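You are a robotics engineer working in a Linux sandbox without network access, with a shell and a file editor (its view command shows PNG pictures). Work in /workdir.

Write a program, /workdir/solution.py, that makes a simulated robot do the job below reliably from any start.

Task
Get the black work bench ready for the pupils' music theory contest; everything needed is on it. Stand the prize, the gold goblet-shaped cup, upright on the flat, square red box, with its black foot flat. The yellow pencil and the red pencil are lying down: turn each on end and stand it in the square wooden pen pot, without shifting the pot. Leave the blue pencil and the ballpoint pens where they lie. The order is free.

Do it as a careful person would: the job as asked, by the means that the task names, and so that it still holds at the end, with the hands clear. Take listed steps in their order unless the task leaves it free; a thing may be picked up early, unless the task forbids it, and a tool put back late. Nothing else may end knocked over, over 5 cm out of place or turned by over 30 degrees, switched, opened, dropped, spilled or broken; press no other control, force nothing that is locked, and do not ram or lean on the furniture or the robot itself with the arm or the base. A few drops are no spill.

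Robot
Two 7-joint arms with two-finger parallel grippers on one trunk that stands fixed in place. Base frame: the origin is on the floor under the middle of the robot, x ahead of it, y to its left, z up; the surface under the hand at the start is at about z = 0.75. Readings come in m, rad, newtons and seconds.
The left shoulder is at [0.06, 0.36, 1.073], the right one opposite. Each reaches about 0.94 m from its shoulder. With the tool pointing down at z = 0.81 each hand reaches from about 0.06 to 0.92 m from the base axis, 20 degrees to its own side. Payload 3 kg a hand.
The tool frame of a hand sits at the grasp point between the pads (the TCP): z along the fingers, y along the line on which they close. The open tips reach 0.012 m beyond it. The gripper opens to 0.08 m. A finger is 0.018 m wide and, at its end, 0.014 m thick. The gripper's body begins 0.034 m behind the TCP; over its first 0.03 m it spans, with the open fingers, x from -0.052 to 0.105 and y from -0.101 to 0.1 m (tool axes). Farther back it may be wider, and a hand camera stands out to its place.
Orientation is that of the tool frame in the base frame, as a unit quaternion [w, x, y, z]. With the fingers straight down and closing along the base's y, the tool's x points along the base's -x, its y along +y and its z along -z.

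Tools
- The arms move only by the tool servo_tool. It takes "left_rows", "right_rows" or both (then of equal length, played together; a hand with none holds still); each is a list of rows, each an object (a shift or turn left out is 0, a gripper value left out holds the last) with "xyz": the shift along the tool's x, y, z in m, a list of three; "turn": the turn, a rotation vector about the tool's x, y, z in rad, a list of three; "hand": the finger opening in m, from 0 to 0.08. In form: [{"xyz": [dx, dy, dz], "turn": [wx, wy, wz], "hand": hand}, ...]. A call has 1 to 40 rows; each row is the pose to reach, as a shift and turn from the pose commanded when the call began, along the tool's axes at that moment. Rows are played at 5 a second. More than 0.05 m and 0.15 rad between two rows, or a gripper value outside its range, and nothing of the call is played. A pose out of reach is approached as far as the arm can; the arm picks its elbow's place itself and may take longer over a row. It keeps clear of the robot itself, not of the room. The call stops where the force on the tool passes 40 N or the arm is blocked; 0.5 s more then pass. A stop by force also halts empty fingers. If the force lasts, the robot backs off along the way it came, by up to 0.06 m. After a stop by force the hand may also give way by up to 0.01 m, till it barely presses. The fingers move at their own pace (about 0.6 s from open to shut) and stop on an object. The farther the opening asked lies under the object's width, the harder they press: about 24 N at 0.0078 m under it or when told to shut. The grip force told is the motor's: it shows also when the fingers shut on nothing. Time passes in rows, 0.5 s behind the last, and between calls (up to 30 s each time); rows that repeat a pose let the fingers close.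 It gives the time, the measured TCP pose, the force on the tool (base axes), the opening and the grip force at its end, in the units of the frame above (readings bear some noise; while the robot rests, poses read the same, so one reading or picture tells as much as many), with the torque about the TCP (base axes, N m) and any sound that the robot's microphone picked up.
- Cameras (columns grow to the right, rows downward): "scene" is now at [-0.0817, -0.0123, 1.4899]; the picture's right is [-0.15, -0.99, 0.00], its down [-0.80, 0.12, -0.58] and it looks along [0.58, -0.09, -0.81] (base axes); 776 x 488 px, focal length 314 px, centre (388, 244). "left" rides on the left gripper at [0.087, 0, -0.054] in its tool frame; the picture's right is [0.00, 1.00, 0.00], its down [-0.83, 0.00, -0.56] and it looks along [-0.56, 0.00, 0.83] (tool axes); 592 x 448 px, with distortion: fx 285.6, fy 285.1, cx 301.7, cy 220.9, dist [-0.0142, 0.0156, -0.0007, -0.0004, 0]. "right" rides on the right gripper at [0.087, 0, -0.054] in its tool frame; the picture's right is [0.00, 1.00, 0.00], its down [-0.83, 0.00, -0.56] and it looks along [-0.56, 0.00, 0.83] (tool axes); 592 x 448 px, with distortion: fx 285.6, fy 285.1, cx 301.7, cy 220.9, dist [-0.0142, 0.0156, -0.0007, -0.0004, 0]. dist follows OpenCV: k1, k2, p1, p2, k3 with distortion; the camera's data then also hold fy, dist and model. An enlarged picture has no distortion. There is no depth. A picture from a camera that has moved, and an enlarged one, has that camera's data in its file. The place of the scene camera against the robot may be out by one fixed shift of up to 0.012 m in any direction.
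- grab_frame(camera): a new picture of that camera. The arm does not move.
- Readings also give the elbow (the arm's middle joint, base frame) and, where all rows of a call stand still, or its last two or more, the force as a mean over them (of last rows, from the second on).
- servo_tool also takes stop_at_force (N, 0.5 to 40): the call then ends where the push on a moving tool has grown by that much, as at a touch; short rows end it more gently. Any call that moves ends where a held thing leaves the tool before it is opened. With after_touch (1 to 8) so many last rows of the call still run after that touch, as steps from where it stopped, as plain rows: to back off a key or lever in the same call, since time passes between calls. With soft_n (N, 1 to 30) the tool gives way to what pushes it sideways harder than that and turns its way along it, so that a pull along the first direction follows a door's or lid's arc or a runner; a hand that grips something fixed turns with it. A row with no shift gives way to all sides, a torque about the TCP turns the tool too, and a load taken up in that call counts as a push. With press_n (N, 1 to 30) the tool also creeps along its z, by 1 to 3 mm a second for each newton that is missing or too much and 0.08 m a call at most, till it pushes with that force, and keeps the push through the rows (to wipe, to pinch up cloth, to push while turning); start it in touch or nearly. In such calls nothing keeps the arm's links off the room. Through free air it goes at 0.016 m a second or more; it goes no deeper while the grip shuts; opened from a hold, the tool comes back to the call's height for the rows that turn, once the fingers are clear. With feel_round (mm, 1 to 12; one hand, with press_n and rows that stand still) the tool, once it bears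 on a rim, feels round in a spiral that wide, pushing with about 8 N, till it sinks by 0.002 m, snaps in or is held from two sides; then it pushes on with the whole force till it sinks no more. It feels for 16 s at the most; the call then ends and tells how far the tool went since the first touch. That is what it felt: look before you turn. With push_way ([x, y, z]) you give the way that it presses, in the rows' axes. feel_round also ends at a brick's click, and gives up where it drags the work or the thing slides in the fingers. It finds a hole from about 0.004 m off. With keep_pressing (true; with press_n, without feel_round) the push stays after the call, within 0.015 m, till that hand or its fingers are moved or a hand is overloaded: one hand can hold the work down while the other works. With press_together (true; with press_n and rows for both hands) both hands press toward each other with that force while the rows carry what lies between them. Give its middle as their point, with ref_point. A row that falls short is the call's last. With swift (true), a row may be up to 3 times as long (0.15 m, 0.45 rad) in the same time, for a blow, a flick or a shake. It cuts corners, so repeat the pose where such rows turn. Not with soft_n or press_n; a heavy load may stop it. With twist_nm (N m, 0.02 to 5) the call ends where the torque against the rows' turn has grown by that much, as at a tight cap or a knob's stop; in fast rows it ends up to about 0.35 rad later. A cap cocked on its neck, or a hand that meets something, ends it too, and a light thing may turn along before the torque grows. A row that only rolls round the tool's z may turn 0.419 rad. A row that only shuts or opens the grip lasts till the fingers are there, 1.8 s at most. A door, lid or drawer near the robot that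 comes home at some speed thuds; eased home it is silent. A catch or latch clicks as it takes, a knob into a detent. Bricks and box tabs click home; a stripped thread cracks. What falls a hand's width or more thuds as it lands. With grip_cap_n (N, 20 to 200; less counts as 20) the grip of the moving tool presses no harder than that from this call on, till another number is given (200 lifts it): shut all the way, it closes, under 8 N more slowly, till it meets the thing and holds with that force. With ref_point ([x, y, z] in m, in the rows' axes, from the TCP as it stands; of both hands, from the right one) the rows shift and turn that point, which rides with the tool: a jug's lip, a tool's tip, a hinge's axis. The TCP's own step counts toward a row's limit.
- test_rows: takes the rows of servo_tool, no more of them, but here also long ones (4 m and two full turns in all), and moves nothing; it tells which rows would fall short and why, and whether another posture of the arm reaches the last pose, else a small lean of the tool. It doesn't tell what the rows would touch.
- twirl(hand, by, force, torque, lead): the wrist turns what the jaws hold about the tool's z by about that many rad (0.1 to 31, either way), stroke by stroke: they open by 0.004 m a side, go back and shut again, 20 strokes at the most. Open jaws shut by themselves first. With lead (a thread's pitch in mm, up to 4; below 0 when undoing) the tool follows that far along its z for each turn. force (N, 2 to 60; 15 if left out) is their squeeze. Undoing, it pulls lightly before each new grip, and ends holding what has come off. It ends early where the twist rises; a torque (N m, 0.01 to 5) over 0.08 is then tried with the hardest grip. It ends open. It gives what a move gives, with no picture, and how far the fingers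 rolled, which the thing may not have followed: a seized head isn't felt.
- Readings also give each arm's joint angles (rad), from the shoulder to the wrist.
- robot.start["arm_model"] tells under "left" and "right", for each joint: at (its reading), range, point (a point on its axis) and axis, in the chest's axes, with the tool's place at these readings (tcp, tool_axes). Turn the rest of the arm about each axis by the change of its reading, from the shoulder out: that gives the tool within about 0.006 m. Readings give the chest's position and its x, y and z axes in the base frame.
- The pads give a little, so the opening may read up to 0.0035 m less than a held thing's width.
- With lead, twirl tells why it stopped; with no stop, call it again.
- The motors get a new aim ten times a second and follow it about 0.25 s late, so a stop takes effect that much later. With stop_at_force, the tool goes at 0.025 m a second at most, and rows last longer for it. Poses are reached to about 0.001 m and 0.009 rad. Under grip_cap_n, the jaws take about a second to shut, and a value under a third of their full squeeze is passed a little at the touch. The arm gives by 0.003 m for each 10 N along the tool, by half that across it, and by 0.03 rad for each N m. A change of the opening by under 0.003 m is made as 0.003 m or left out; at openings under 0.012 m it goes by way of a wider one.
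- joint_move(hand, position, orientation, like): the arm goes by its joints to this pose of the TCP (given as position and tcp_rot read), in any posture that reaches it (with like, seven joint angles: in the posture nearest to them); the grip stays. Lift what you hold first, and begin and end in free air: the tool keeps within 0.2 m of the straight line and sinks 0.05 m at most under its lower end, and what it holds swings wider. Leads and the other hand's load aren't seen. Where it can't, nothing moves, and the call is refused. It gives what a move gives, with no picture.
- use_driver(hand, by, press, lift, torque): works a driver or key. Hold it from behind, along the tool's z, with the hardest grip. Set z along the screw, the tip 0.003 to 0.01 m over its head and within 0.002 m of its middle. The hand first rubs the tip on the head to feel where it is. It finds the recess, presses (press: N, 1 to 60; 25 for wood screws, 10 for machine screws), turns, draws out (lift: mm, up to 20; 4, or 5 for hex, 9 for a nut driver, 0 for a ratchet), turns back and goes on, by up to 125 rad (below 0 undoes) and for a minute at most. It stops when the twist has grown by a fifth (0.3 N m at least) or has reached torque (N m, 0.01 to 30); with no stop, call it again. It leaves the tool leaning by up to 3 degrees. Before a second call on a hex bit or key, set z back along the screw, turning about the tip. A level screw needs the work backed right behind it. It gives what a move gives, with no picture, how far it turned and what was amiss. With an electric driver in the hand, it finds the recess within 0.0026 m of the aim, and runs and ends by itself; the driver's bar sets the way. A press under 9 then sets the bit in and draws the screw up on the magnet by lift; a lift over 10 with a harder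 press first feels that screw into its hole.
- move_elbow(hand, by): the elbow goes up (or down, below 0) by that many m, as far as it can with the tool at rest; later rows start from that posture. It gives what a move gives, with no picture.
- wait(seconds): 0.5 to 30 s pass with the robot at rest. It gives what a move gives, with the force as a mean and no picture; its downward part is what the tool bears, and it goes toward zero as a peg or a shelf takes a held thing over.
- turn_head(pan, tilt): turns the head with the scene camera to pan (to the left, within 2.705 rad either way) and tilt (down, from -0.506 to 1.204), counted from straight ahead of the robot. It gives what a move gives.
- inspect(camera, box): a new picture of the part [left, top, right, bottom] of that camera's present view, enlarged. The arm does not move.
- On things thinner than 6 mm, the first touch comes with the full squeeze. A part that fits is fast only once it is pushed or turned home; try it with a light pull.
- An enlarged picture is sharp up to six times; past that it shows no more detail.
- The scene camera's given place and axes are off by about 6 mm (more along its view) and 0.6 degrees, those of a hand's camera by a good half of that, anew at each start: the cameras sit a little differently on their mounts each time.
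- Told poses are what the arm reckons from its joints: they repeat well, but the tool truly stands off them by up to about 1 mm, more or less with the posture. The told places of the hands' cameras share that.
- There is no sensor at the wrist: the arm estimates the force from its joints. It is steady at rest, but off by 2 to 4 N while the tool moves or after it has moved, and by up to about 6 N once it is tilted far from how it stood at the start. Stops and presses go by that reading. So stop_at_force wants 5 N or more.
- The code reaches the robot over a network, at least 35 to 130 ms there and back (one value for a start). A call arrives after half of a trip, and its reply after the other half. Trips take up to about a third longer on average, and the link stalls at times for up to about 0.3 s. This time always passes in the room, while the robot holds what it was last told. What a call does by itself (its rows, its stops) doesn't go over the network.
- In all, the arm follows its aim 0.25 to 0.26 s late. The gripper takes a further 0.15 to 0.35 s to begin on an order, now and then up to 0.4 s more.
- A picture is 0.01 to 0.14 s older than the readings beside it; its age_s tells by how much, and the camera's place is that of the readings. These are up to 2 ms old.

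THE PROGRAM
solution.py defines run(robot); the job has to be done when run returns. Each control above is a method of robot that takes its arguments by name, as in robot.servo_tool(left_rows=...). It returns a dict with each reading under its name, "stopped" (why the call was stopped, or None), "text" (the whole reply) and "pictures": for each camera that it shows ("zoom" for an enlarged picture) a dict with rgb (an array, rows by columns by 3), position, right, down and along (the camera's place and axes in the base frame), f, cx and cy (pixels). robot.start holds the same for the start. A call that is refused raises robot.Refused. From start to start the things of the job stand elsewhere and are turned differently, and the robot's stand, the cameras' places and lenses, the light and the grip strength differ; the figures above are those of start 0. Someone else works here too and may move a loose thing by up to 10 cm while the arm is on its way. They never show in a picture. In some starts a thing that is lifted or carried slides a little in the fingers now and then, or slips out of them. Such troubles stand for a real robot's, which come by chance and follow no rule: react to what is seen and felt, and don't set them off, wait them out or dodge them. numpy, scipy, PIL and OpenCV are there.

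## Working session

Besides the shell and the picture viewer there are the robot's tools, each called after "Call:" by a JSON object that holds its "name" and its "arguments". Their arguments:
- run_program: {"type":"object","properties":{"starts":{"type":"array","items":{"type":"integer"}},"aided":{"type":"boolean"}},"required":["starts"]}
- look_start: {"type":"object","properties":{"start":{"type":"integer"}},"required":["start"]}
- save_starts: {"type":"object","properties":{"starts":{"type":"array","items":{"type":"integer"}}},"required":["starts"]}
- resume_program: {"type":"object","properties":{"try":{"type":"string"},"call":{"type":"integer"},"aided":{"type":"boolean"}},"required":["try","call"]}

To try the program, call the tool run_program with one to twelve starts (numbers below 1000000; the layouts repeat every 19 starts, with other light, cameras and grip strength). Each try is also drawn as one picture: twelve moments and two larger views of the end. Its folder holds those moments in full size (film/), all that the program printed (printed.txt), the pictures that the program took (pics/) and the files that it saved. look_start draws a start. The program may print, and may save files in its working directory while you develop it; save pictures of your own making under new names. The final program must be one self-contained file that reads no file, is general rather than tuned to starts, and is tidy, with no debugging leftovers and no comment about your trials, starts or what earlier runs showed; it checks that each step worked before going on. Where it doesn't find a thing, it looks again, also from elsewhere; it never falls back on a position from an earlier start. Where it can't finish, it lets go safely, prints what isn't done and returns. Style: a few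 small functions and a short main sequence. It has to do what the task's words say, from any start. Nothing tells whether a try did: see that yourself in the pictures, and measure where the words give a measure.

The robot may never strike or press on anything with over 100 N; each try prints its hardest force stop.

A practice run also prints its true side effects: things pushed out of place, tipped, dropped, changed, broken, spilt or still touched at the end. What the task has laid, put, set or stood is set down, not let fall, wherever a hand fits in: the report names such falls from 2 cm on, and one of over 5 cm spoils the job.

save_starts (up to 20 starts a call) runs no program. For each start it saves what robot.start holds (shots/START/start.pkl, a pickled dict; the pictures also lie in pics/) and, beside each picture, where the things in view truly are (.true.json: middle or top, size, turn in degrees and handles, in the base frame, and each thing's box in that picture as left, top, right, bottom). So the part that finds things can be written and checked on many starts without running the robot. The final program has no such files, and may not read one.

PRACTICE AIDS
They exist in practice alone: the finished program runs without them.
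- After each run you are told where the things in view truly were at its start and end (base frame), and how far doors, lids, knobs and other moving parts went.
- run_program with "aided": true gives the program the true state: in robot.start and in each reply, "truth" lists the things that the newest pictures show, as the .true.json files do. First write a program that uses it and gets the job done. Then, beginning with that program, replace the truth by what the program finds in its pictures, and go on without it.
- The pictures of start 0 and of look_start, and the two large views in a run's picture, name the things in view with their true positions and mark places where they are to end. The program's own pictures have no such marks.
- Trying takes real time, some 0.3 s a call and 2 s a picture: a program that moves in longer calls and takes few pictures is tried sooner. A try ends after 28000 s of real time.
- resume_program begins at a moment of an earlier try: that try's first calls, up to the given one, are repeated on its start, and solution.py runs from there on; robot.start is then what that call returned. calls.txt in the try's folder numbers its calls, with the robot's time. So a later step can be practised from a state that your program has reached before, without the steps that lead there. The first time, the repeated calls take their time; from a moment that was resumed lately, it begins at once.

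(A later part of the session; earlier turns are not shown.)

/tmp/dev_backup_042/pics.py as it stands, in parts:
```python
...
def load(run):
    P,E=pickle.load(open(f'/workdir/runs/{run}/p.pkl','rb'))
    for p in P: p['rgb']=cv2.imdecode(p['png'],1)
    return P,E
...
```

Call:
{"name": "run_program", "arguments": {"starts": [90001,90002,90003,90004,90005,90006,90007,90008,90009,90010]}}

```text
start 90001: the program ran to its end; ended at 212 s after 129 calls; force stops 0; side effects: none; picture: runs/043_start90001/film.png
truly, at the start (base frame, m): cup trophy middle [0.684, -0.183, 0.85], turned 66.0 degrees; medal box middle [0.487, -0.197, 0.767], turned 179.0 degrees; pencil middle [0.81, 0.202, 0.754], turned -6.0 degrees; pen pot top [0.64, 0.08, 0.755], turned 0.0 degrees; pencil middle [0.81, 0.167, 0.754], turned -2.0 degrees; pen pot middle [0.64, 0.08, 0.795], turned 0.0 degrees; pencil middle [0.81, 0.132, 0.754], turned 2.0 degrees; air conditioner remote battery cover middle [0.754, -0.01, 0.78], turned to 0.0 degrees (shut 0.0, open 115.0); air conditioner remote cooler key middle [0.802, 0.006, 0.774], slid to -0.0 (shut 0.0, open 0.003); battery tester test key middle [0.763, -0.17, 0.774], slid to -0.0 (shut 0.0, open 0.003); mobile phone home key middle [0.766, -0.307, 0.759], slid to -0.0 (shut 0.0, open 0.001); air conditioner remote warmer key middle [0.826, 0.006, 0.774], slid to -0.0 (shut 0.0, open 0.003); air conditioner remote timer key middle [0.802, -0.026, 0.774], slid to -0.0 (shut 0.0, open 0.003); air conditioner remote power key middle [0.85, 0.006, 0.774], slid to -0.0 (shut 0.0, open 0.003); air conditioner remote middle [0.82, -0.01, 0.761], turned -90.0 degrees; air conditioner remote swing key middle [0.826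, -0.026, 0.774], slid to -0.0 (shut 0.0, open 0.003)
truly, at the end (base frame, m): cup trophy middle [0.485, -0.198, 0.885], turned 65.0 degrees; medal box middle [0.487, -0.197, 0.767], turned 179.0 degrees; pencil middle [0.673, 0.113, 0.835], turned -134.0 degrees; pen pot top [0.64, 0.08, 0.755], turned 0.0 degrees; pencil middle [0.612, 0.108, 0.835], turned 45.0 degrees; label printer power key middle [0.774, -0.444, 0.776], slid to -0.0 (shut 0.0, open 0.003); label printer letter z key middle [0.799, -0.442, 0.776], slid to -0.0 (shut 0.0, open 0.003); mobile phone home key middle [0.766, -0.307, 0.759], slid to -0.0 (shut 0.0, open 0.001); label printer letter a key middle [0.817, -0.437, 0.776], slid to -0.0 (shut 0.0, open 0.003); label printer letter s key middle [0.817, -0.454, 0.776], slid to -0.0 (shut 0.0, open 0.003); label printer letter q key middle [0.835, -0.432, 0.776], slid to -0.0 (shut 0.0, open 0.003); label printer letter w key middle [0.835, -0.449, 0.776], slid to -0.0 (shut 0.0, open 0.003); battery tester test key middle [0.763, -0.17, 0.774], slid to -0.0 (shut 0.0, open 0.003); mobile phone middle [0.83, -0.3, 0.754], turned -84.0 degrees; label printer battery cover middle [0.901, -0.455, 0.782], turned to 0.0 degrees (shut 0.0, open 115.0); battery tester middle [0.798, -0.17, 0.761], turned -90.0 degrees
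truly, parts that move: air conditioner remote battery cover turns from 0 (shut) to 115 (open) degrees: 0 at the start, 0 to 0 on the way, 0 at the end; air conditioner remote cooler key slides from 0 (shut) to 3 (open) mm: -0 at the start, -0 to -0 on the way, -0 at the end; battery tester test key slides from 0 (shut) to 3 (open) mm: -0 at the start, -0 to -0 on the way, -0 at the end; mobile phone home key slides from 0 (shut) to 1 (open) mm: -0 at the start, -0 to -0 on the way, -0 at the end; air conditioner remote warmer key slides from 0 (shut) to 3 (open) mm: -0 at the start, -0 to -0 on the way, -0 at the end; air conditioner remote timer key slides from 0 (shut) to 3 (open) mm: -0 at the start, -0 to -0 on the way, -0 at the end; air conditioner remote power key slides from 0 (shut) to 3 (open) mm: -0 at the start, -0 to -0 on the way, -0 at the end; air conditioner remote swing key slides from 0 (shut) to 3 (open) mm: -0 at the start, -0 to -0 on the way, -0 at the end
All in place.

start 90002: the program ran to its end; ended at 283 s after 166 calls; force stops 0; side effects: none; picture: runs/043_start90002/film.png
truly, at the start (base frame, m): cup trophy middle [0.413, -0.003, 0.85], turned 39.0 degrees; medal box middle [0.391, -0.248, 0.767], turned -68.0 degrees; pencil middle [0.71, 0.202, 0.754], turned -6.0 degrees; pencil middle [0.71, 0.167, 0.754], turned -2.0 degrees; pen pot middle [0.54, 0.08, 0.795], turned 0.0 degrees; pencil middle [0.71, 0.132, 0.754], turned 2.0 degrees; air conditioner remote battery cover middle [0.654, -0.01, 0.78], turned to 0.0 degrees (shut 0.0, open 115.0); battery tester test key middle [0.663, -0.17, 0.774], slid to -0.0 (shut 0.0, open 0.003); air conditioner remote cooler key middle [0.702, 0.006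, 0.774], slid to -0.0 (shut 0.0, open 0.003); pencil eraser middle [0.87, 0.17, 0.756], turned 20.0 degrees; air conditioner remote warmer key middle [0.726, 0.006, 0.774], slid to -0.0 (shut 0.0, open 0.003); air conditioner remote power key middle [0.75, 0.006, 0.774], slid to -0.0 (shut 0.0, open 0.003); mobile phone home key middle [0.666, -0.307, 0.759], slid to -0.0 (shut 0.0, open 0.001); air conditioner remote timer key middle [0.702, -0.026, 0.774], slid to -0.0 (shut 0.0, open 0.003); air conditioner remote middle [0.72, -0.01, 0.761], turned -90.0 degrees; battery tester middle [0.698, -0.17, 0.761], turned -90.0 degrees
truly, at the end (base frame, m): cup trophy middle [0.392, -0.245, 0.885], turned 39.0 degrees; medal box middle [0.391, -0.248, 0.767], turned -68.0 degrees; pencil middle [0.507, 0.113, 0.835], turned -52.0 degrees; pencil middle [0.573, 0.113, 0.835], turned -140.0 degrees; label printer power key middle [0.674, -0.444, 0.776], slid to -0.0 (shut 0.0, open 0.003); label printer letter z key middle [0.699, -0.442, 0.776], slid to -0.0 (shut 0.0, open 0.003); label printer letter a key middle [0.717, -0.437, 0.776], slid to -0.0 (shut 0.0, open 0.003); label printer letter q key middle [0.735, -0.432, 0.776], slid to -0.0 (shut 0.0, open 0.003); label printer letter s key middle [0.717, -0.454, 0.776], slid to -0.0 (shut 0.0, open 0.003); label printer letter w key middle [0.735, -0.449, 0.776], slid to -0.0 (shut 0.0, open 0.003); mobile phone home key middle [0.666, -0.307, 0.759], slid to -0.0 (shut 0.0, open 0.001); label printer clear key middle [0.674, -0.49, 0.776], slid to -0.0 (shut 0.0, open 0.003); mobile phone middle [0.73, -0.3, 0.754], turned -84.0 degrees; label printer battery cover middle [0.801, -0.455, 0.782], turned to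 0.0 degrees (shut 0.0, open 115.0); battery tester test key middle [0.663, -0.17, 0.774], slid to -0.0 (shut 0.0, open 0.003); label printer middle [0.762, -0.51, 0.771], turned -90.0 degrees
truly, parts that move: air conditioner remote battery cover turns from 0 (shut) to 115 (open) degrees: 0 at the start, 0 to 0 on the way, 0 at the end; battery tester test key slides from 0 (shut) to 3 (open) mm: -0 at the start, -0 to -0 on the way, -0 at the end; air conditioner remote cooler key slides from 0 (shut) to 3 (open) mm: -0 at the start, -0 to -0 on the way, -0 at the end; air conditioner remote warmer key slides from 0 (shut) to 3 (open) mm: -0 at the start, -0 to -0 on the way, -0 at the end; air conditioner remote power key slides from 0 (shut) to 3 (open) mm: -0 at the start, -0 to -0 on the way, -0 at the end; mobile phone home key slides from 0 (shut) to 1 (open) mm: -0 at the start, -0 to -0 on the way, -0 at the end; air conditioner remote timer key slides from 0 (shut) to 3 (open) mm: -0 at the start, -0 to -0 on the way, -0 at the end; label printer power key slides from 0 (shut) to 3 (open) mm: -0 at the start, -0 to -0 on the way, -0 at the end
While placing the yellow pencil: the planned grasp no longer fits the yellow pencil
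All in place.

start 90003: the program ran to its end; ended at 212 s after 130 calls; force stops 0; side effects: none; picture: runs/043_start90003/film.png
truly, at the start (base frame, m): cup trophy middle [0.576, -0.12, 0.85], turned 92.0 degrees; medal box middle [0.609, -0.304, 0.767], turned -135.0 degrees; pencil middle [0.76, 0.202, 0.754], turned -6.0 degrees; pen pot top [0.59, 0.08, 0.755], turned 0.0 degrees; pencil middle [0.76, 0.167, 0.754], turned -2.0 degrees; pen pot middle [0.59, 0.08, 0.795], turned 0.0 degrees; mobile phone home key middle [0.716, -0.307, 0.759], slid to -0.0 (shut 0.0, open 0.001); battery tester test key middle [0.713, -0.17, 0.774], slid to -0.0 (shut 0.0, open 0.003); label printer power key middle [0.724, -0.444, 0.776], slid to -0.0 (shut 0.0, open 0.003); battery tester middle [0.748, -0.17, 0.761], turned -90.0 degrees; label printer letter z key middle [0.749, -0.442, 0.776], slid to -0.0 (shut 0.0, open 0.003); air conditioner remote battery cover middle [0.704, -0.01, 0.78], turned to 0.0 degrees (shut 0.0, open 115.0); mobile phone middle [0.78, -0.3, 0.754], turned -84.0 degrees; pencil middle [0.76, 0.132, 0.754], turned 2.0 degrees; label printer letter x key middle [0.749, -0.459, 0.776], slid to -0.0 (shut 0.0, open 0.003); label printer letter a key middle [0.767, -0.437, 0.776], slid to -0.0 (shut 0.0, open 0.003)
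truly, at the end (base frame, m): cup trophy middle [0.605, -0.302, 0.885], turned 92.0 degrees; medal box middle [0.609, -0.304, 0.767], turned -135.0 degrees; pencil middle [0.62, 0.113, 0.835], turned -106.0 degrees; pencil middle [0.557, 0.113, 0.835], turned -54.0 degrees; label printer power key middle [0.724, -0.444, 0.776], slid to -0.0 (shut 0.0, open 0.003); label printer letter z key middle [0.749, -0.442, 0.776], slid to -0.0 (shut 0.0, open 0.003); label printer letter a key middle [0.767, -0.437, 0.776], slid to -0.0 (shut 0.0, open 0.003); label printer letter x key middle [0.749, -0.459, 0.776], slid to -0.0 (shut 0.0, open 0.003); mobile phone home key middle [0.716, -0.307, 0.759], slid to -0.0 (shut 0.0, open 0.001); label printer letter s key middle [0.767, -0.454, 0.776], slid to -0.0 (shut 0.0, open 0.003); label printer letter q key middle [0.785, -0.432, 0.776], slid to -0.0 (shut 0.0, open 0.003); label printer letter w key middle [0.785, -0.449, 0.776], slid to -0.0 (shut 0.0, open 0.003); mobile phone middle [0.78, -0.3, 0.754], turned -84.0 degrees; battery tester test key middle [0.713, -0.17, 0.774], slid to -0.0 (shut 0.0, open 0.003); label printer battery cover middle [0.851, -0.455, 0.782], turned to 0.0 degrees (shut 0.0, open 115.0); label printer middle [0.812, -0.51, 0.771], turned -90.0 degrees
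truly, parts that move: mobile phone home key slides from 0 (shut) to 1 (open) mm: -0 at the start, -0 to -0 on the way, -0 at the end; battery tester test key slides from 0 (shut) to 3 (open) mm: -0 at the start, -0 to -0 on the way, -0 at the end; label printer power key slides from 0 (shut) to 3 (open) mm: -0 at the start, -0 to -0 on the way, -0 at the end; label printer letter z key slides from 0 (shut) to 3 (open) mm: -0 at the start, -0 to -0 on the way, -0 at the end; air conditioner remote battery cover turns from 0 (shut) to 115 (open) degrees: 0 at the start, 0 to 0 on the way, 0 at the end; label printer letter x key slides from 0 (shut) to 3 (open) mm: -0 at the start, -0 to -0 on the way, -0 at the end; label printer letter a key slides from 0 (shut) to 3 (open) mm: -0 at the start, -0 to -0 on the way, -0 at the end; label printer clear key slides from 0 (shut) to 3 (open) mm: -0 at the start, -0 to -0 on the way, -0 at the end
All in place.

start 90004: the program ran to its end; ended at 207 s after 128 calls; force stops 0; side effects: none; picture: runs/043_start90004/film.png
truly, at the start (base frame, m): cup trophy middle [0.494, -0.011, 0.85], turned -154.0 degrees; medal box middle [0.541, -0.335, 0.767], turned 4.0 degrees; pencil middle [0.76, 0.252, 0.754], turned -6.0 degrees; pen pot top [0.59, 0.13, 0.755], turned 0.0 degrees; pencil middle [0.76, 0.217, 0.754], turned -2.0 degrees; battery tester test key middle [0.713, -0.12, 0.774], slid to -0.0 (shut 0.0, open 0.003); battery tester middle [0.748, -0.12, 0.761], turned -90.0 degrees; mobile phone home key middle [0.716, -0.257, 0.759], slid to -0.0 (shut 0.0, open 0.001); battery tester bay spring middle [0.78, -0.095, 0.768], slid to -0.0 (shut 0.0, open 0.003); mobile phone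 middle [0.78, -0.25, 0.754], turned -84.0 degrees; pen pot middle [0.59, 0.13, 0.795], turned 0.0 degrees; air conditioner remote battery cover middle [0.704, 0.04, 0.78], turned to 0.0 degrees (shut 0.0, open 115.0); air conditioner remote timer key middle [0.752, 0.024, 0.774], slid to -0.0 (shut 0.0, open 0.003); air conditioner remote swing key middle [0.776, 0.024, 0.774], slid to -0.0 (shut 0.0, open 0.003); label printer power key middle [0.724, -0.394, 0.776], slid to -0.0 (shut 0.0, open 0.003); label printer letter z key middle [0.749, -0.392, 0.776], slid to -0.0 (shut 0.0, open 0.003)
truly, at the end (base frame, m): cup trophy middle [0.538, -0.334, 0.885], turned -154.0 degrees; medal box middle [0.541, -0.335, 0.767], turned 4.0 degrees; pencil middle [0.623, 0.163, 0.835], turned -123.0 degrees; pen pot top [0.59, 0.13, 0.755], turned 0.0 degrees; pencil middle [0.557, 0.163, 0.835], turned -59.0 degrees; label printer power key middle [0.724, -0.394, 0.776], slid to -0.0 (shut 0.0, open 0.003); label printer letter z key middle [0.749, -0.392, 0.776], slid to -0.0 (shut 0.0, open 0.003); label printer letter x key middle [0.749, -0.409, 0.776], slid to -0.0 (shut 0.0, open 0.003); label printer clear key middle [0.724, -0.44, 0.776], slid to -0.0 (shut 0.0, open 0.003); label printer letter a key middle [0.767, -0.387, 0.776], slid to -0.0 (shut 0.0, open 0.003); label printer letter c key middle [0.749, -0.426, 0.776], slid to -0.0 (shut 0.0, open 0.003); label printer letter s key middle [0.767, -0.404, 0.776], slid to -0.0 (shut 0.0, open 0.003); label printer letter v key middle [0.749, -0.443, 0.776], slid to -0.0 (shut 0.0, open 0.003); label printer letter d key middle [0.767, -0.421, 0.776], slid to -0.0 (shut 0.0, open 0.003); label printer letter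 q key middle [0.785, -0.382, 0.776], slid to -0.0 (shut 0.0, open 0.003); label printer letter w key middle [0.785, -0.399, 0.776], slid to -0.0 (shut 0.0, open 0.003)
truly, parts that move: battery tester test key slides from 0 (shut) to 3 (open) mm: -0 at the start, -0 to -0 on the way, -0 at the end; mobile phone home key slides from 0 (shut) to 1 (open) mm: -0 at the start, -0 to -0 on the way, -0 at the end; battery tester bay spring slides from 0 (shut) to 3 (open) mm: -0 at the start, -0 to -0 on the way, -0 at the end; air conditioner remote battery cover turns from 0 (shut) to 115 (open) degrees: 0 at the start, 0 to 0 on the way, 0 at the end; air conditioner remote timer key slides from 0 (shut) to 3 (open) mm: -0 at the start, -0 to -0 on the way, -0 at the end; air conditioner remote swing key slides from 0 (shut) to 3 (open) mm: -0 at the start, -0 to -0 on the way, -0 at the end; label printer power key slides from 0 (shut) to 3 (open) mm: -0 at the start, -0 to -0 on the way, -0 at the end; label printer letter z key slides from 0 (shut) to 3 (open) mm: -0 at the start, -0 to -0 on the way, -0 at the end
All in place.

start 90005: the program ran to its end; ended at 208 s after 128 calls; force stops 0; side effects: none; picture: runs/043_start90005/film.png
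truly, at the start (base frame, m): cup trophy middle [0.625, -0.112, 0.85], turned -175.0 degrees; medal box middle [0.455, -0.067, 0.767], turned 70.0 degrees; pencil middle [0.76, 0.152, 0.754], turned -6.0 degrees; pencil middle [0.76, 0.117, 0.754], turned -2.0 degrees; battery tester test key middle [0.713, -0.22, 0.774], slid to -0.0 (shut 0.0, open 0.003); battery tester middle [0.748, -0.22, 0.761], turned -90.0 degrees; air conditioner remote battery cover middle [0.704, -0.06, 0.78], turned to 0.0 degrees (shut 0.0, open 115.0); mobile phone home key middle [0.716, -0.357, 0.759], slid to -0.0 (shut 0.0, open 0.001); battery tester bay spring middle [0.78, -0.195, 0.768], slid to -0.0 (shut 0.0, open 0.003); air conditioner remote timer key middle [0.752, -0.076, 0.774], slid to -0.0 (shut 0.0, open 0.003); air conditioner remote swing key middle [0.776, -0.076, 0.774], slid to -0.0 (shut 0.0, open 0.003); mobile phone middle [0.78, -0.35, 0.754], turned -84.0 degrees; pen pot middle [0.59, 0.03, 0.795], turned 0.0 degrees; air conditioner remote cooler key middle [0.752, -0.044, 0.774], slid to -0.0 (shut 0.0, open 0.003); air conditioner remote mode key middle [0.8, -0.076, 0.774], slid to -0.0 (shut 0.0, open 0.003); air conditioner remote middle [0.77, -0.06, 0.761], turned -90.0 degrees
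truly, at the end (base frame, m): cup trophy middle [0.453, -0.068, 0.885], turned -175.0 degrees; medal box middle [0.455, -0.067, 0.767], turned 70.0 degrees; pencil middle [0.62, 0.063, 0.835], turned -109.0 degrees; pencil middle [0.557, 0.06, 0.835], turned -18.0 degrees; mobile phone home key middle [0.716, -0.357, 0.759], slid to -0.0 (shut 0.0, open 0.001); label printer power key middle [0.724, -0.494, 0.776], slid to -0.0 (shut 0.0, open 0.003); battery tester test key middle [0.713, -0.22, 0.774], slid to -0.0 (shut 0.0, open 0.003); mobile phone middle [0.78, -0.35, 0.754], turned -84.0 degrees; label printer clear key middle [0.724, -0.54, 0.776], slid to -0.0 (shut 0.0, open 0.003); battery tester middle [0.748, -0.22, 0.761], turned -90.0 degrees; battery tester bay spring middle [0.78, -0.195, 0.768], slid to -0.0 (shut 0.0, open 0.003); label printer battery cover middle [0.851, -0.505, 0.782], turned to 0.0 degrees (shut 0.0, open 115.0); headphones middle [0.622, 0.595, 0.77], turned 100.0 degrees; label printer print key middle [0.724, -0.615, 0.776], slid to -0.0 (shut 0.0, open 0.003); label printer middle [0.812, -0.56, 0.771], turned -90.0 degrees
truly, parts that move: battery tester test key slides from 0 (shut) to 3 (open) mm: -0 at the start, -0 to -0 on the way, -0 at the end; air conditioner remote battery cover turns from 0 (shut) to 115 (open) degrees: 0 at the start, 0 to 0 on the way, 0 at the end; mobile phone home key slides from 0 (shut) to 1 (open) mm: -0 at the start, -0 to -0 on the way, -0 at the end; battery tester bay spring slides from 0 (shut) to 3 (open) mm: -0 at the start, -0 to -0 on the way, -0 at the end; air conditioner remote timer key slides from 0 (shut) to 3 (open) mm: -0 at the start, -0 to -0 on the way, -0 at the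 end; air conditioner remote swing key slides from 0 (shut) to 3 (open) mm: -0 at the start, -0 to -0 on the way, -0 at the end; air conditioner remote cooler key slides from 0 (shut) to 3 (open) mm: -0 at the start, -0 to -0 on the way, -0 at the end; air conditioner remote mode key slides from 0 (shut) to 3 (open) mm: -0 at the start, -0 to -0 on the way, -0 at the end
All in place.

start 90006: the program ran to its end; ended at 300 s after 185 calls; force stops 0; side effects: none; picture: runs/043_start90006/film.png
truly, at the start (base frame, m): cup trophy middle [0.576, -0.104, 0.85], turned -153.0 degrees; medal box middle [0.508, -0.267, 0.767], turned 85.0 degrees; pencil middle [0.76, 0.152, 0.754], turned -6.0 degrees; pencil middle [0.76, 0.117, 0.754], turned -2.0 degrees; battery tester test key middle [0.713, -0.22, 0.774], slid to -0.0 (shut 0.0, open 0.003); pen pot middle [0.59, 0.03, 0.795], turned 0.0 degrees; air conditioner remote battery cover middle [0.704, -0.06, 0.78], turned to 0.0 degrees (shut 0.0, open 115.0); battery tester middle [0.748, -0.22, 0.761], turned -90.0 degrees; mobile phone home key middle [0.716, -0.357, 0.759], slid to -0.0 (shut 0.0, open 0.001); air conditioner remote timer key middle [0.752, -0.076, 0.774], slid to -0.0 (shut 0.0, open 0.003); air conditioner remote cooler key middle [0.752, -0.044, 0.774], slid to -0.0 (shut 0.0, open 0.003); air conditioner remote swing key middle [0.776, -0.076, 0.774], slid to -0.0 (shut 0.0, open 0.003); mobile phone middle [0.78, -0.35, 0.754], turned -84.0 degrees; air conditioner remote warmer key middle [0.776, -0.044, 0.774], slid to -0.0 (shut 0.0, open 0.003); air conditioner remote middle [0.77, -0.06, 0.761], turned -90.0 degrees
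truly, at the end (base frame, m): cup trophy middle [0.506, -0.268, 0.885], turned -153.0 degrees; medal box middle [0.508, -0.267, 0.767], turned 85.0 degrees; pencil middle [0.62, 0.061, 0.835], turned -121.0 degrees; pen pot top [0.588, 0.027, 0.755], turned 2.0 degrees; pencil middle [0.559, -0.007, 0.835], turned 55.0 degrees; mobile phone home key middle [0.716, -0.357, 0.759], slid to -0.0 (shut 0.0, open 0.001); label printer power key middle [0.724, -0.494, 0.776], slid to -0.0 (shut 0.0, open 0.003); battery tester test key middle [0.713, -0.22, 0.774], slid to -0.0 (shut 0.0, open 0.003); mobile phone middle [0.78, -0.35, 0.754], turned -84.0 degrees; label printer clear key middle [0.724, -0.54, 0.776], slid to -0.0 (shut 0.0, open 0.003); battery tester middle [0.748, -0.22, 0.761], turned -90.0 degrees; battery tester bay spring middle [0.78, -0.195, 0.768], slid to -0.0 (shut 0.0, open 0.003); label printer battery cover middle [0.851, -0.505, 0.782], turned to 0.0 degrees (shut 0.0, open 115.0); headphones middle [0.622, 0.595, 0.77], turned 100.0 degrees; label printer print key middle [0.724, -0.615, 0.776], slid to -0.0 (shut 0.0, open 0.003); label printer middle [0.812, -0.56, 0.771], turned -90.0 degrees
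truly, parts that move: battery tester test key slides from 0 (shut) to 3 (open) mm: -0 at the start, -0 to -0 on the way, -0 at the end; air conditioner remote battery cover turns from 0 (shut) to 115 (open) degrees: 0 at the start, 0 to 0 on the way, 0 at the end; mobile phone home key slides from 0 (shut) to 1 (open) mm: -0 at the start, -0 to -0 on the way, -0 at the end; air conditioner remote timer key slides from 0 (shut) to 3 (open) mm: -0 at the start, -0 to -0 on the way, -0 at the end; air conditioner remote cooler key slides from 0 (shut) to 3 (open) mm: -0 at the start, -0 to -0 on the way, -0 at the end; air conditioner remote swing key slides from 0 (shut) to 3 (open) mm: -0 at the start, -0 to -0 on the way, -0 at the end; air conditioner remote warmer key slides from 0 (shut) to 3 (open) mm: -0 at the start, -0 to -0 on the way, -0 at the end; label printer power key slides from 0 (shut) to 3 (open) mm: -0 at the start, -0 to -0 on the way, -0 at the end
While placing the red pencil: the red pencil is not seen in its place
All in place.

start 90007: the program ran to its end; ended at 210 s after 133 calls; force stops 0; side effects: none; picture: runs/043_start90007/film.png
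truly, at the start (base frame, m): cup trophy middle [0.652, -0.22, 0.85], turned -108.0 degrees; medal box middle [0.491, -0.254, 0.767], turned -3.0 degrees; pencil middle [0.81, 0.252, 0.754], turned -6.0 degrees; pen pot top [0.64, 0.13, 0.755], turned 0.0 degrees; pencil middle [0.81, 0.217, 0.754], turned -2.0 degrees; pen pot middle [0.64, 0.13, 0.795], turned 0.0 degrees; battery tester test key middle [0.763, -0.12, 0.774], slid to -0.0 (shut 0.0, open 0.003); battery tester middle [0.798, -0.12, 0.761], turned -90.0 degrees; battery tester bay spring middle [0.83, -0.095, 0.768], slid to -0.0 (shut 0.0, open 0.003); mobile phone middle [0.83, -0.25, 0.754], turned -84.0 degrees; pencil middle [0.81, 0.182, 0.754], turned 2.0 degrees; air conditioner remote battery cover middle [0.754, 0.04, 0.78], turned to 0.0 degrees (shut 0.0, open 115.0); label printer power key middle [0.774, -0.394, 0.776], slid to -0.0 (shut 0.0, open 0.003); label printer letter z key middle [0.799, -0.392, 0.776], slid to -0.0 (shut 0.0, open 0.003); air conditioner remote timer key middle [0.802, 0.024, 0.774], slid to -0.0 (shut 0.0, open 0.003); label printer letter a key middle [0.817, -0.387, 0.776], slid to -0.0 (shut 0.0, open 0.003)
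truly, at the end (base frame, m): cup trophy middle [0.488, -0.254, 0.885], turned -108.0 degrees; medal box middle [0.491, -0.254, 0.767], turned -3.0 degrees; pencil middle [0.67, 0.163, 0.835], turned -106.0 degrees; pen pot top [0.64, 0.13, 0.755], turned 0.0 degrees; pencil middle [0.608, 0.163, 0.835], turned -42.0 degrees; label printer power key middle [0.774, -0.394, 0.776], slid to -0.0 (shut 0.0, open 0.003); label printer clear key middle [0.774, -0.44, 0.776], slid to -0.0 (shut 0.0, open 0.003); label printer letter z key middle [0.799, -0.392, 0.776], slid to -0.0 (shut 0.0, open 0.003); label printer letter x key middle [0.799, -0.409, 0.776], slid to -0.0 (shut 0.0, open 0.003); label printer letter c key middle [0.799, -0.426, 0.776], slid to -0.0 (shut 0.0, open 0.003); label printer letter a key middle [0.817, -0.387, 0.776], slid to -0.0 (shut 0.0, open 0.003); label printer letter v key middle [0.799, -0.443, 0.776], slid to -0.0 (shut 0.0, open 0.003); label printer letter s key middle [0.817, -0.404, 0.776], slid to -0.0 (shut 0.0, open 0.003); label printer letter d key middle [0.817, -0.421, 0.776], slid to -0.0 (shut 0.0, open 0.003); label printer letter f key middle [0.817, -0.438, 0.776], slid to -0.0 (shut 0.0, open 0.003); label printer letter q key middle [0.835, -0.382, 0.776], slid to -0.0 (shut 0.0, open 0.003)
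truly, parts that move: battery tester test key slides from 0 (shut) to 3 (open) mm: -0 at the start, -0 to -0 on the way, -0 at the end; battery tester bay spring slides from 0 (shut) to 3 (open) mm: -0 at the start, -0 to -0 on the way, -0 at the end; air conditioner remote battery cover turns from 0 (shut) to 115 (open) degrees: 0 at the start, 0 to 0 on the way, 0 at the end; label printer power key slides from 0 (shut) to 3 (open) mm: -0 at the start, -0 to -0 on the way, -0 at the end; label printer letter z key slides from 0 (shut) to 3 (open) mm: -0 at the start, -0 to -0 on the way, -0 at the end; air conditioner remote timer key slides from 0 (shut) to 3 (open) mm: -0 at the start, -0 to -0 on the way, -0 at the end; label printer letter a key slides from 0 (shut) to 3 (open) mm: -0 at the start, -0 to -0 on the way, -0 at the end; label printer letter q key slides from 0 (shut) to 3 (open) mm: -0 at the start, -0 to -0 on the way, -0 at the end
All in place.

start 90008: the program ran to its end; ended at 212 s after 129 calls; force stops 0; side effects: none; picture: runs/043_start90008/film.png
truly, at the start (base frame, m): cup trophy middle [0.444, -0.221, 0.85], turned -68.0 degrees; medal box middle [0.608, -0.102, 0.767], turned 148.0 degrees; pencil middle [0.76, 0.202, 0.754], turned -6.0 degrees; pen pot top [0.59, 0.08, 0.755], turned 0.0 degrees; pencil middle [0.76, 0.167, 0.754], turned -2.0 degrees; pen pot middle [0.59, 0.08, 0.795], turned 0.0 degrees; battery tester test key middle [0.713, -0.17, 0.774], slid to -0.0 (shut 0.0, open 0.003); mobile phone home key middle [0.716, -0.307, 0.759], slid to -0.0 (shut 0.0, open 0.001); pencil middle [0.76, 0.132, 0.754], turned 2.0 degrees; battery tester middle [0.748, -0.17, 0.761], turned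 -90.0 degrees; battery tester bay spring middle [0.78, -0.145, 0.768], slid to -0.0 (shut 0.0, open 0.003); air conditioner remote battery cover middle [0.704, -0.01, 0.78], turned to 0.0 degrees (shut 0.0, open 115.0); mobile phone middle [0.78, -0.3, 0.754], turned -84.0 degrees; air conditioner remote cooler key middle [0.752, 0.006, 0.774], slid to -0.0 (shut 0.0, open 0.003); air conditioner remote timer key middle [0.752, -0.026, 0.774], slid to -0.0 (shut 0.0, open 0.003); air conditioner remote warmer key middle [0.776, 0.006, 0.774], slid to -0.0 (shut 0.0, open 0.003)
truly, at the end (base frame, m): cup trophy middle [0.605, -0.102, 0.885], turned -68.0 degrees; medal box middle [0.608, -0.102, 0.767], turned 148.0 degrees; pencil middle [0.623, 0.113, 0.835], turned -129.0 degrees; pen pot top [0.59, 0.08, 0.755], turned 0.0 degrees; pencil middle [0.557, 0.109, 0.835], turned -28.0 degrees; label printer power key middle [0.724, -0.444, 0.776], slid to -0.0 (shut 0.0, open 0.003); label printer letter z key middle [0.749, -0.442, 0.776], slid to -0.0 (shut 0.0, open 0.003); label printer letter a key middle [0.767, -0.437, 0.776], slid to -0.0 (shut 0.0, open 0.003); mobile phone home key middle [0.716, -0.307, 0.759], slid to -0.0 (shut 0.0, open 0.001); label printer letter q key middle [0.785, -0.432, 0.776], slid to -0.0 (shut 0.0, open 0.003); label printer letter w key middle [0.785, -0.449, 0.776], slid to -0.0 (shut 0.0, open 0.003); mobile phone middle [0.78, -0.3, 0.754], turned -84.0 degrees; battery tester test key middle [0.713, -0.17, 0.774], slid to -0.0 (shut 0.0, open 0.003); label printer battery cover middle [0.851, -0.455, 0.782], turned to 0.0 degrees (shut 0.0, open 115.0); label printer middle [0.812, -0.51, 0.771], turned -90.0 degrees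; battery tester middle [0.748, -0.17, 0.761], turned -90.0 degrees
truly, parts that move: battery tester test key slides from 0 (shut) to 3 (open) mm: -0 at the start, -0 to -0 on the way, -0 at the end; mobile phone home key slides from 0 (shut) to 1 (open) mm: -0 at the start, -0 to -0 on the way, -0 at the end; battery tester bay spring slides from 0 (shut) to 3 (open) mm: -0 at the start, -0 to -0 on the way, -0 at the end; air conditioner remote battery cover turns from 0 (shut) to 115 (open) degrees: 0 at the start, 0 to 0 on the way, 0 at the end; air conditioner remote cooler key slides from 0 (shut) to 3 (open) mm: -0 at the start, -0 to -0 on the way, -0 at the end; air conditioner remote timer key slides from 0 (shut) to 3 (open) mm: -0 at the start, -0 to -0 on the way, -0 at the end; air conditioner remote warmer key slides from 0 (shut) to 3 (open) mm: -0 at the start, -0 to -0 on the way, -0 at the end; label printer power key slides from 0 (shut) to 3 (open) mm: -0 at the start, -0 to -0 on the way, -0 at the end
All in place.

start 90009: the program ran to its end; ended at 278 s after 167 calls; force stops 0; side effects: none; picture: runs/043_start90009/film.png
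truly, at the start (base frame, m): cup trophy middle [0.559, -0.191, 0.85], turned 151.0 degrees; medal box middle [0.667, -0.356, 0.767], turned 124.0 degrees; pencil middle [0.81, 0.252, 0.754], turned -6.0 degrees; pen pot top [0.64, 0.13, 0.755], turned 0.0 degrees; pencil middle [0.81, 0.217, 0.754], turned -2.0 degrees; pen pot middle [0.64, 0.13, 0.795], turned 0.0 degrees; battery tester test key middle [0.763, -0.12, 0.774], slid to -0.0 (shut 0.0, open 0.003); mobile phone home key middle [0.766, -0.257, 0.759], slid to -0.0 (shut 0.0, open 0.001); pencil middle [0.81, 0.182, 0.754], turned 2.0 degrees; battery tester middle [0.798, -0.12, 0.761], turned -90.0 degrees; air conditioner remote battery cover middle [0.754, 0.04, 0.78], turned to 0.0 degrees (shut 0.0, open 115.0); battery tester bay spring middle [0.83, -0.095, 0.768], slid to -0.0 (shut 0.0, open 0.003); mobile phone middle [0.83, -0.25, 0.754], turned -84.0 degrees; air conditioner remote cooler key middle [0.802, 0.056, 0.774], slid to -0.0 (shut 0.0, open 0.003); label printer power key middle [0.774, -0.394, 0.776], slid to -0.0 (shut 0.0, open 0.003); air conditioner remote warmer key middle [0.826, 0.056, 0.774], slid to -0.0 (shut 0.0, open 0.003)
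truly, at the end (base frame, m): cup trophy middle [0.666, -0.354, 0.885], turned 151.0 degrees; medal box middle [0.667, -0.356, 0.767], turned 124.0 degrees; pencil middle [0.607, 0.163, 0.835], turned -52.0 degrees; pen pot top [0.64, 0.13, 0.755], turned 0.0 degrees; pencil middle [0.671, 0.163, 0.835], turned -110.0 degrees; label printer power key middle [0.774, -0.394, 0.776], slid to -0.0 (shut 0.0, open 0.003); label printer clear key middle [0.774, -0.44, 0.776], slid to -0.0 (shut 0.0, open 0.003); label printer letter z key middle [0.799, -0.392, 0.776], slid to -0.0 (shut 0.0, open 0.003); label printer letter x key middle [0.799, -0.409, 0.776], slid to -0.0 (shut 0.0, open 0.003); label printer letter c key middle [0.799, -0.426, 0.776], slid to -0.0 (shut 0.0, open 0.003); label printer letter a key middle [0.817, -0.387, 0.776], slid to -0.0 (shut 0.0, open 0.003); label printer letter v key middle [0.799, -0.443, 0.776], slid to -0.0 (shut 0.0, open 0.003); label printer letter s key middle [0.817, -0.404, 0.776], slid to -0.0 (shut 0.0, open 0.003); label printer letter d key middle [0.817, -0.421, 0.776], slid to -0.0 (shut 0.0, open 0.003); label printer letter f key middle [0.817, -0.438, 0.776], slid to -0.0 (shut 0.0, open 0.003); label printer letter q key middle [0.835, -0.382, 0.776], slid to -0.0 (shut 0.0, open 0.003)
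truly, parts that move: battery tester test key slides from 0 (shut) to 3 (open) mm: -0 at the start, -0 to -0 on the way, -0 at the end; mobile phone home key slides from 0 (shut) to 1 (open) mm: -0 at the start, -0 to -0 on the way, -0 at the end; air conditioner remote battery cover turns from 0 (shut) to 115 (open) degrees: 0 at the start, 0 to 0 on the way, 0 at the end; battery tester bay spring slides from 0 (shut) to 3 (open) mm: -0 at the start, -0 to -0 on the way, -0 at the end; air conditioner remote cooler key slides from 0 (shut) to 3 (open) mm: -0 at the start, -0 to -0 on the way, -0 at the end; label printer power key slides from 0 (shut) to 3 (open) mm: -0 at the start, -0 to -0 on the way, -0 at the end; air conditioner remote warmer key slides from 0 (shut) to 3 (open) mm: -0 at the start, -0 to -0 on the way, -0 at the end; air conditioner remote timer key slides from 0 (shut) to 3 (open) mm: -0 at the start, -0 to -0 on the way, -0 at the end
While placing the yellow pencil: the planned grasp no longer fits the yellow pencil
All in place.

start 90010: the program ran to its end; ended at 212 s after 131 calls; force stops 0; side effects: none; picture: runs/043_start90010/film.png
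truly, at the start (base frame, m): cup trophy middle [0.422, -0.07, 0.85], turned -131.0 degrees; medal box middle [0.584, -0.435, 0.767], turned -167.0 degrees; pencil middle [0.71, 0.152, 0.754], turned -6.0 degrees; pen pot top [0.54, 0.03, 0.755], turned 0.0 degrees; pencil middle [0.71, 0.117, 0.754], turned -2.0 degrees; pen pot middle [0.54, 0.03, 0.795], turned 0.0 degrees; battery tester test key middle [0.663, -0.22, 0.774], slid to -0.0 (shut 0.0, open 0.003); pencil middle [0.71, 0.082, 0.754], turned 2.0 degrees; air conditioner remote battery cover middle [0.654, -0.06, 0.78], turned to 0.0 degrees (shut 0.0, open 115.0); battery tester middle [0.698, -0.22, 0.761], turned -90.0 degrees; mobile phone home key middle [0.666, -0.357, 0.759], slid to -0.0 (shut 0.0, open 0.001); air conditioner remote timer key middle [0.702, -0.076, 0.774], slid to -0.0 (shut 0.0, open 0.003); air conditioner remote cooler key middle [0.702, -0.044, 0.774], slid to -0.0 (shut 0.0, open 0.003); air conditioner remote swing key middle [0.726, -0.076, 0.774], slid to -0.0 (shut 0.0, open 0.003); air conditioner remote warmer key middle [0.726, -0.044, 0.774], slid to -0.0 (shut 0.0, open 0.003); mobile phone middle [0.73, -0.35, 0.754], turned -84.0 degrees
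truly, at the end (base frame, m): cup trophy middle [0.582, -0.433, 0.885], turned -131.0 degrees; medal box middle [0.585, -0.435, 0.767], turned -167.0 degrees; pencil middle [0.573, 0.063, 0.835], turned -124.0 degrees; pen pot top [0.54, 0.03, 0.755], turned 0.0 degrees; pencil middle [0.507, 0.059, 0.835], turned -14.0 degrees; mobile phone home key middle [0.666, -0.357, 0.759], slid to -0.0 (shut 0.0, open 0.001); mobile phone middle [0.73, -0.35, 0.754], turned -84.0 degrees; battery tester test key middle [0.663, -0.22, 0.774], slid to -0.0 (shut 0.0, open 0.003); battery tester middle [0.698, -0.22, 0.761], turned -90.0 degrees; label printer clear key middle [0.674, -0.54, 0.776], slid to -0.0 (shut 0.0, open 0.003); label printer battery cover middle [0.801, -0.505, 0.782], turned to 0.0 degrees (shut 0.0, open 115.0); battery tester bay spring middle [0.73, -0.195, 0.768], slid to -0.0 (shut 0.0, open 0.003); label printer middle [0.762, -0.56, 0.771], turned -90.0 degrees; headphones middle [0.572, 0.595, 0.77], turned 100.0 degrees; label printer print key middle [0.674, -0.615, 0.776], slid to -0.0 (shut 0.0, open 0.003)
truly, parts that move: battery tester test key slides from 0 (shut) to 3 (open) mm: -0 at the start, -0 to -0 on the way, -0 at the end; air conditioner remote battery cover turns from 0 (shut) to 115 (open) degrees: 0 at the start, 0 to 0 on the way, 0 at the end; mobile phone home key slides from 0 (shut) to 1 (open) mm: -0 at the start, -0 to -0 on the way, -0 at the end; air conditioner remote timer key slides from 0 (shut) to 3 (open) mm: -0 at the start, -0 to -0 on the way, -0 at the end; air conditioner remote cooler key slides from 0 (shut) to 3 (open) mm: -0 at the start, -0 to -0 on the way, -0 at the end; air conditioner remote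 swing key slides from 0 (shut) to 3 (open) mm: -0 at the start, -0 to -0 on the way, -0 at the end; air conditioner remote warmer key slides from 0 (shut) to 3 (open) mm: -0 at the start, -0 to -0 on the way, -0 at the end; label printer power key slides from 0 (shut) to 3 (open) mm: -0 at the start, -0 to -0 on the way, -0 at the end
All in place.
```

```bash
cd /workdir && cmp solution.py /tmp/solution_final_c.py && echo same; cat > /tmp/story.py <<'E'
import json,sys,glob,numpy as np
from PIL import Image, ImageDraw
D='/workdir/runs/%s/pics/'%sys.argv[1]; p=np.array(eval(sys.argv[2])); first=int(sys.argv[3])
tiles=[]
for f in sorted(glob.glob(D+'*_zoom.json')):
    n=int(f[-13:-10]); d=json.load(open(f))
    if n<first: continue
    scene=d['position'][2]>1.4
    if not scene and not (d['position'][1]<-0.1): continue
    im=Image.open(f[:-4]+'png').convert('RGB')
    A=np.array([d['right'],d['down'],d['along']]); l=A@(p-d['position'])
    u,v=l[0]/l[2]*d['f']+d['cx'],l[1]/l[2]*d['f']+d['cy']; r=0.125*d['f']/l[2]
    c=im.crop((int(u-r),int(v-r),int(u+r),int(v+r))).resize((300,300),Image.LANCZOS).point(lambda x:int(255*(x/255)**0.6))
    ImageDraw.Draw(c).text((4,4),str(n),fill=(0,255,0)); tiles.append(c)
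tiles=tiles[:24]
W=Image.new('RGB',(1800,300*((len(tiles)+5)//6)))
for k,c in enumerate(tiles): W.paste(c,(300*(k%6),300*(k//6)))
W.save('/tmp/s.png')
E
python3 /tmp/story.py 043_start90006 "[0.59,0.04,0.85]" 110
```

```text
same
```

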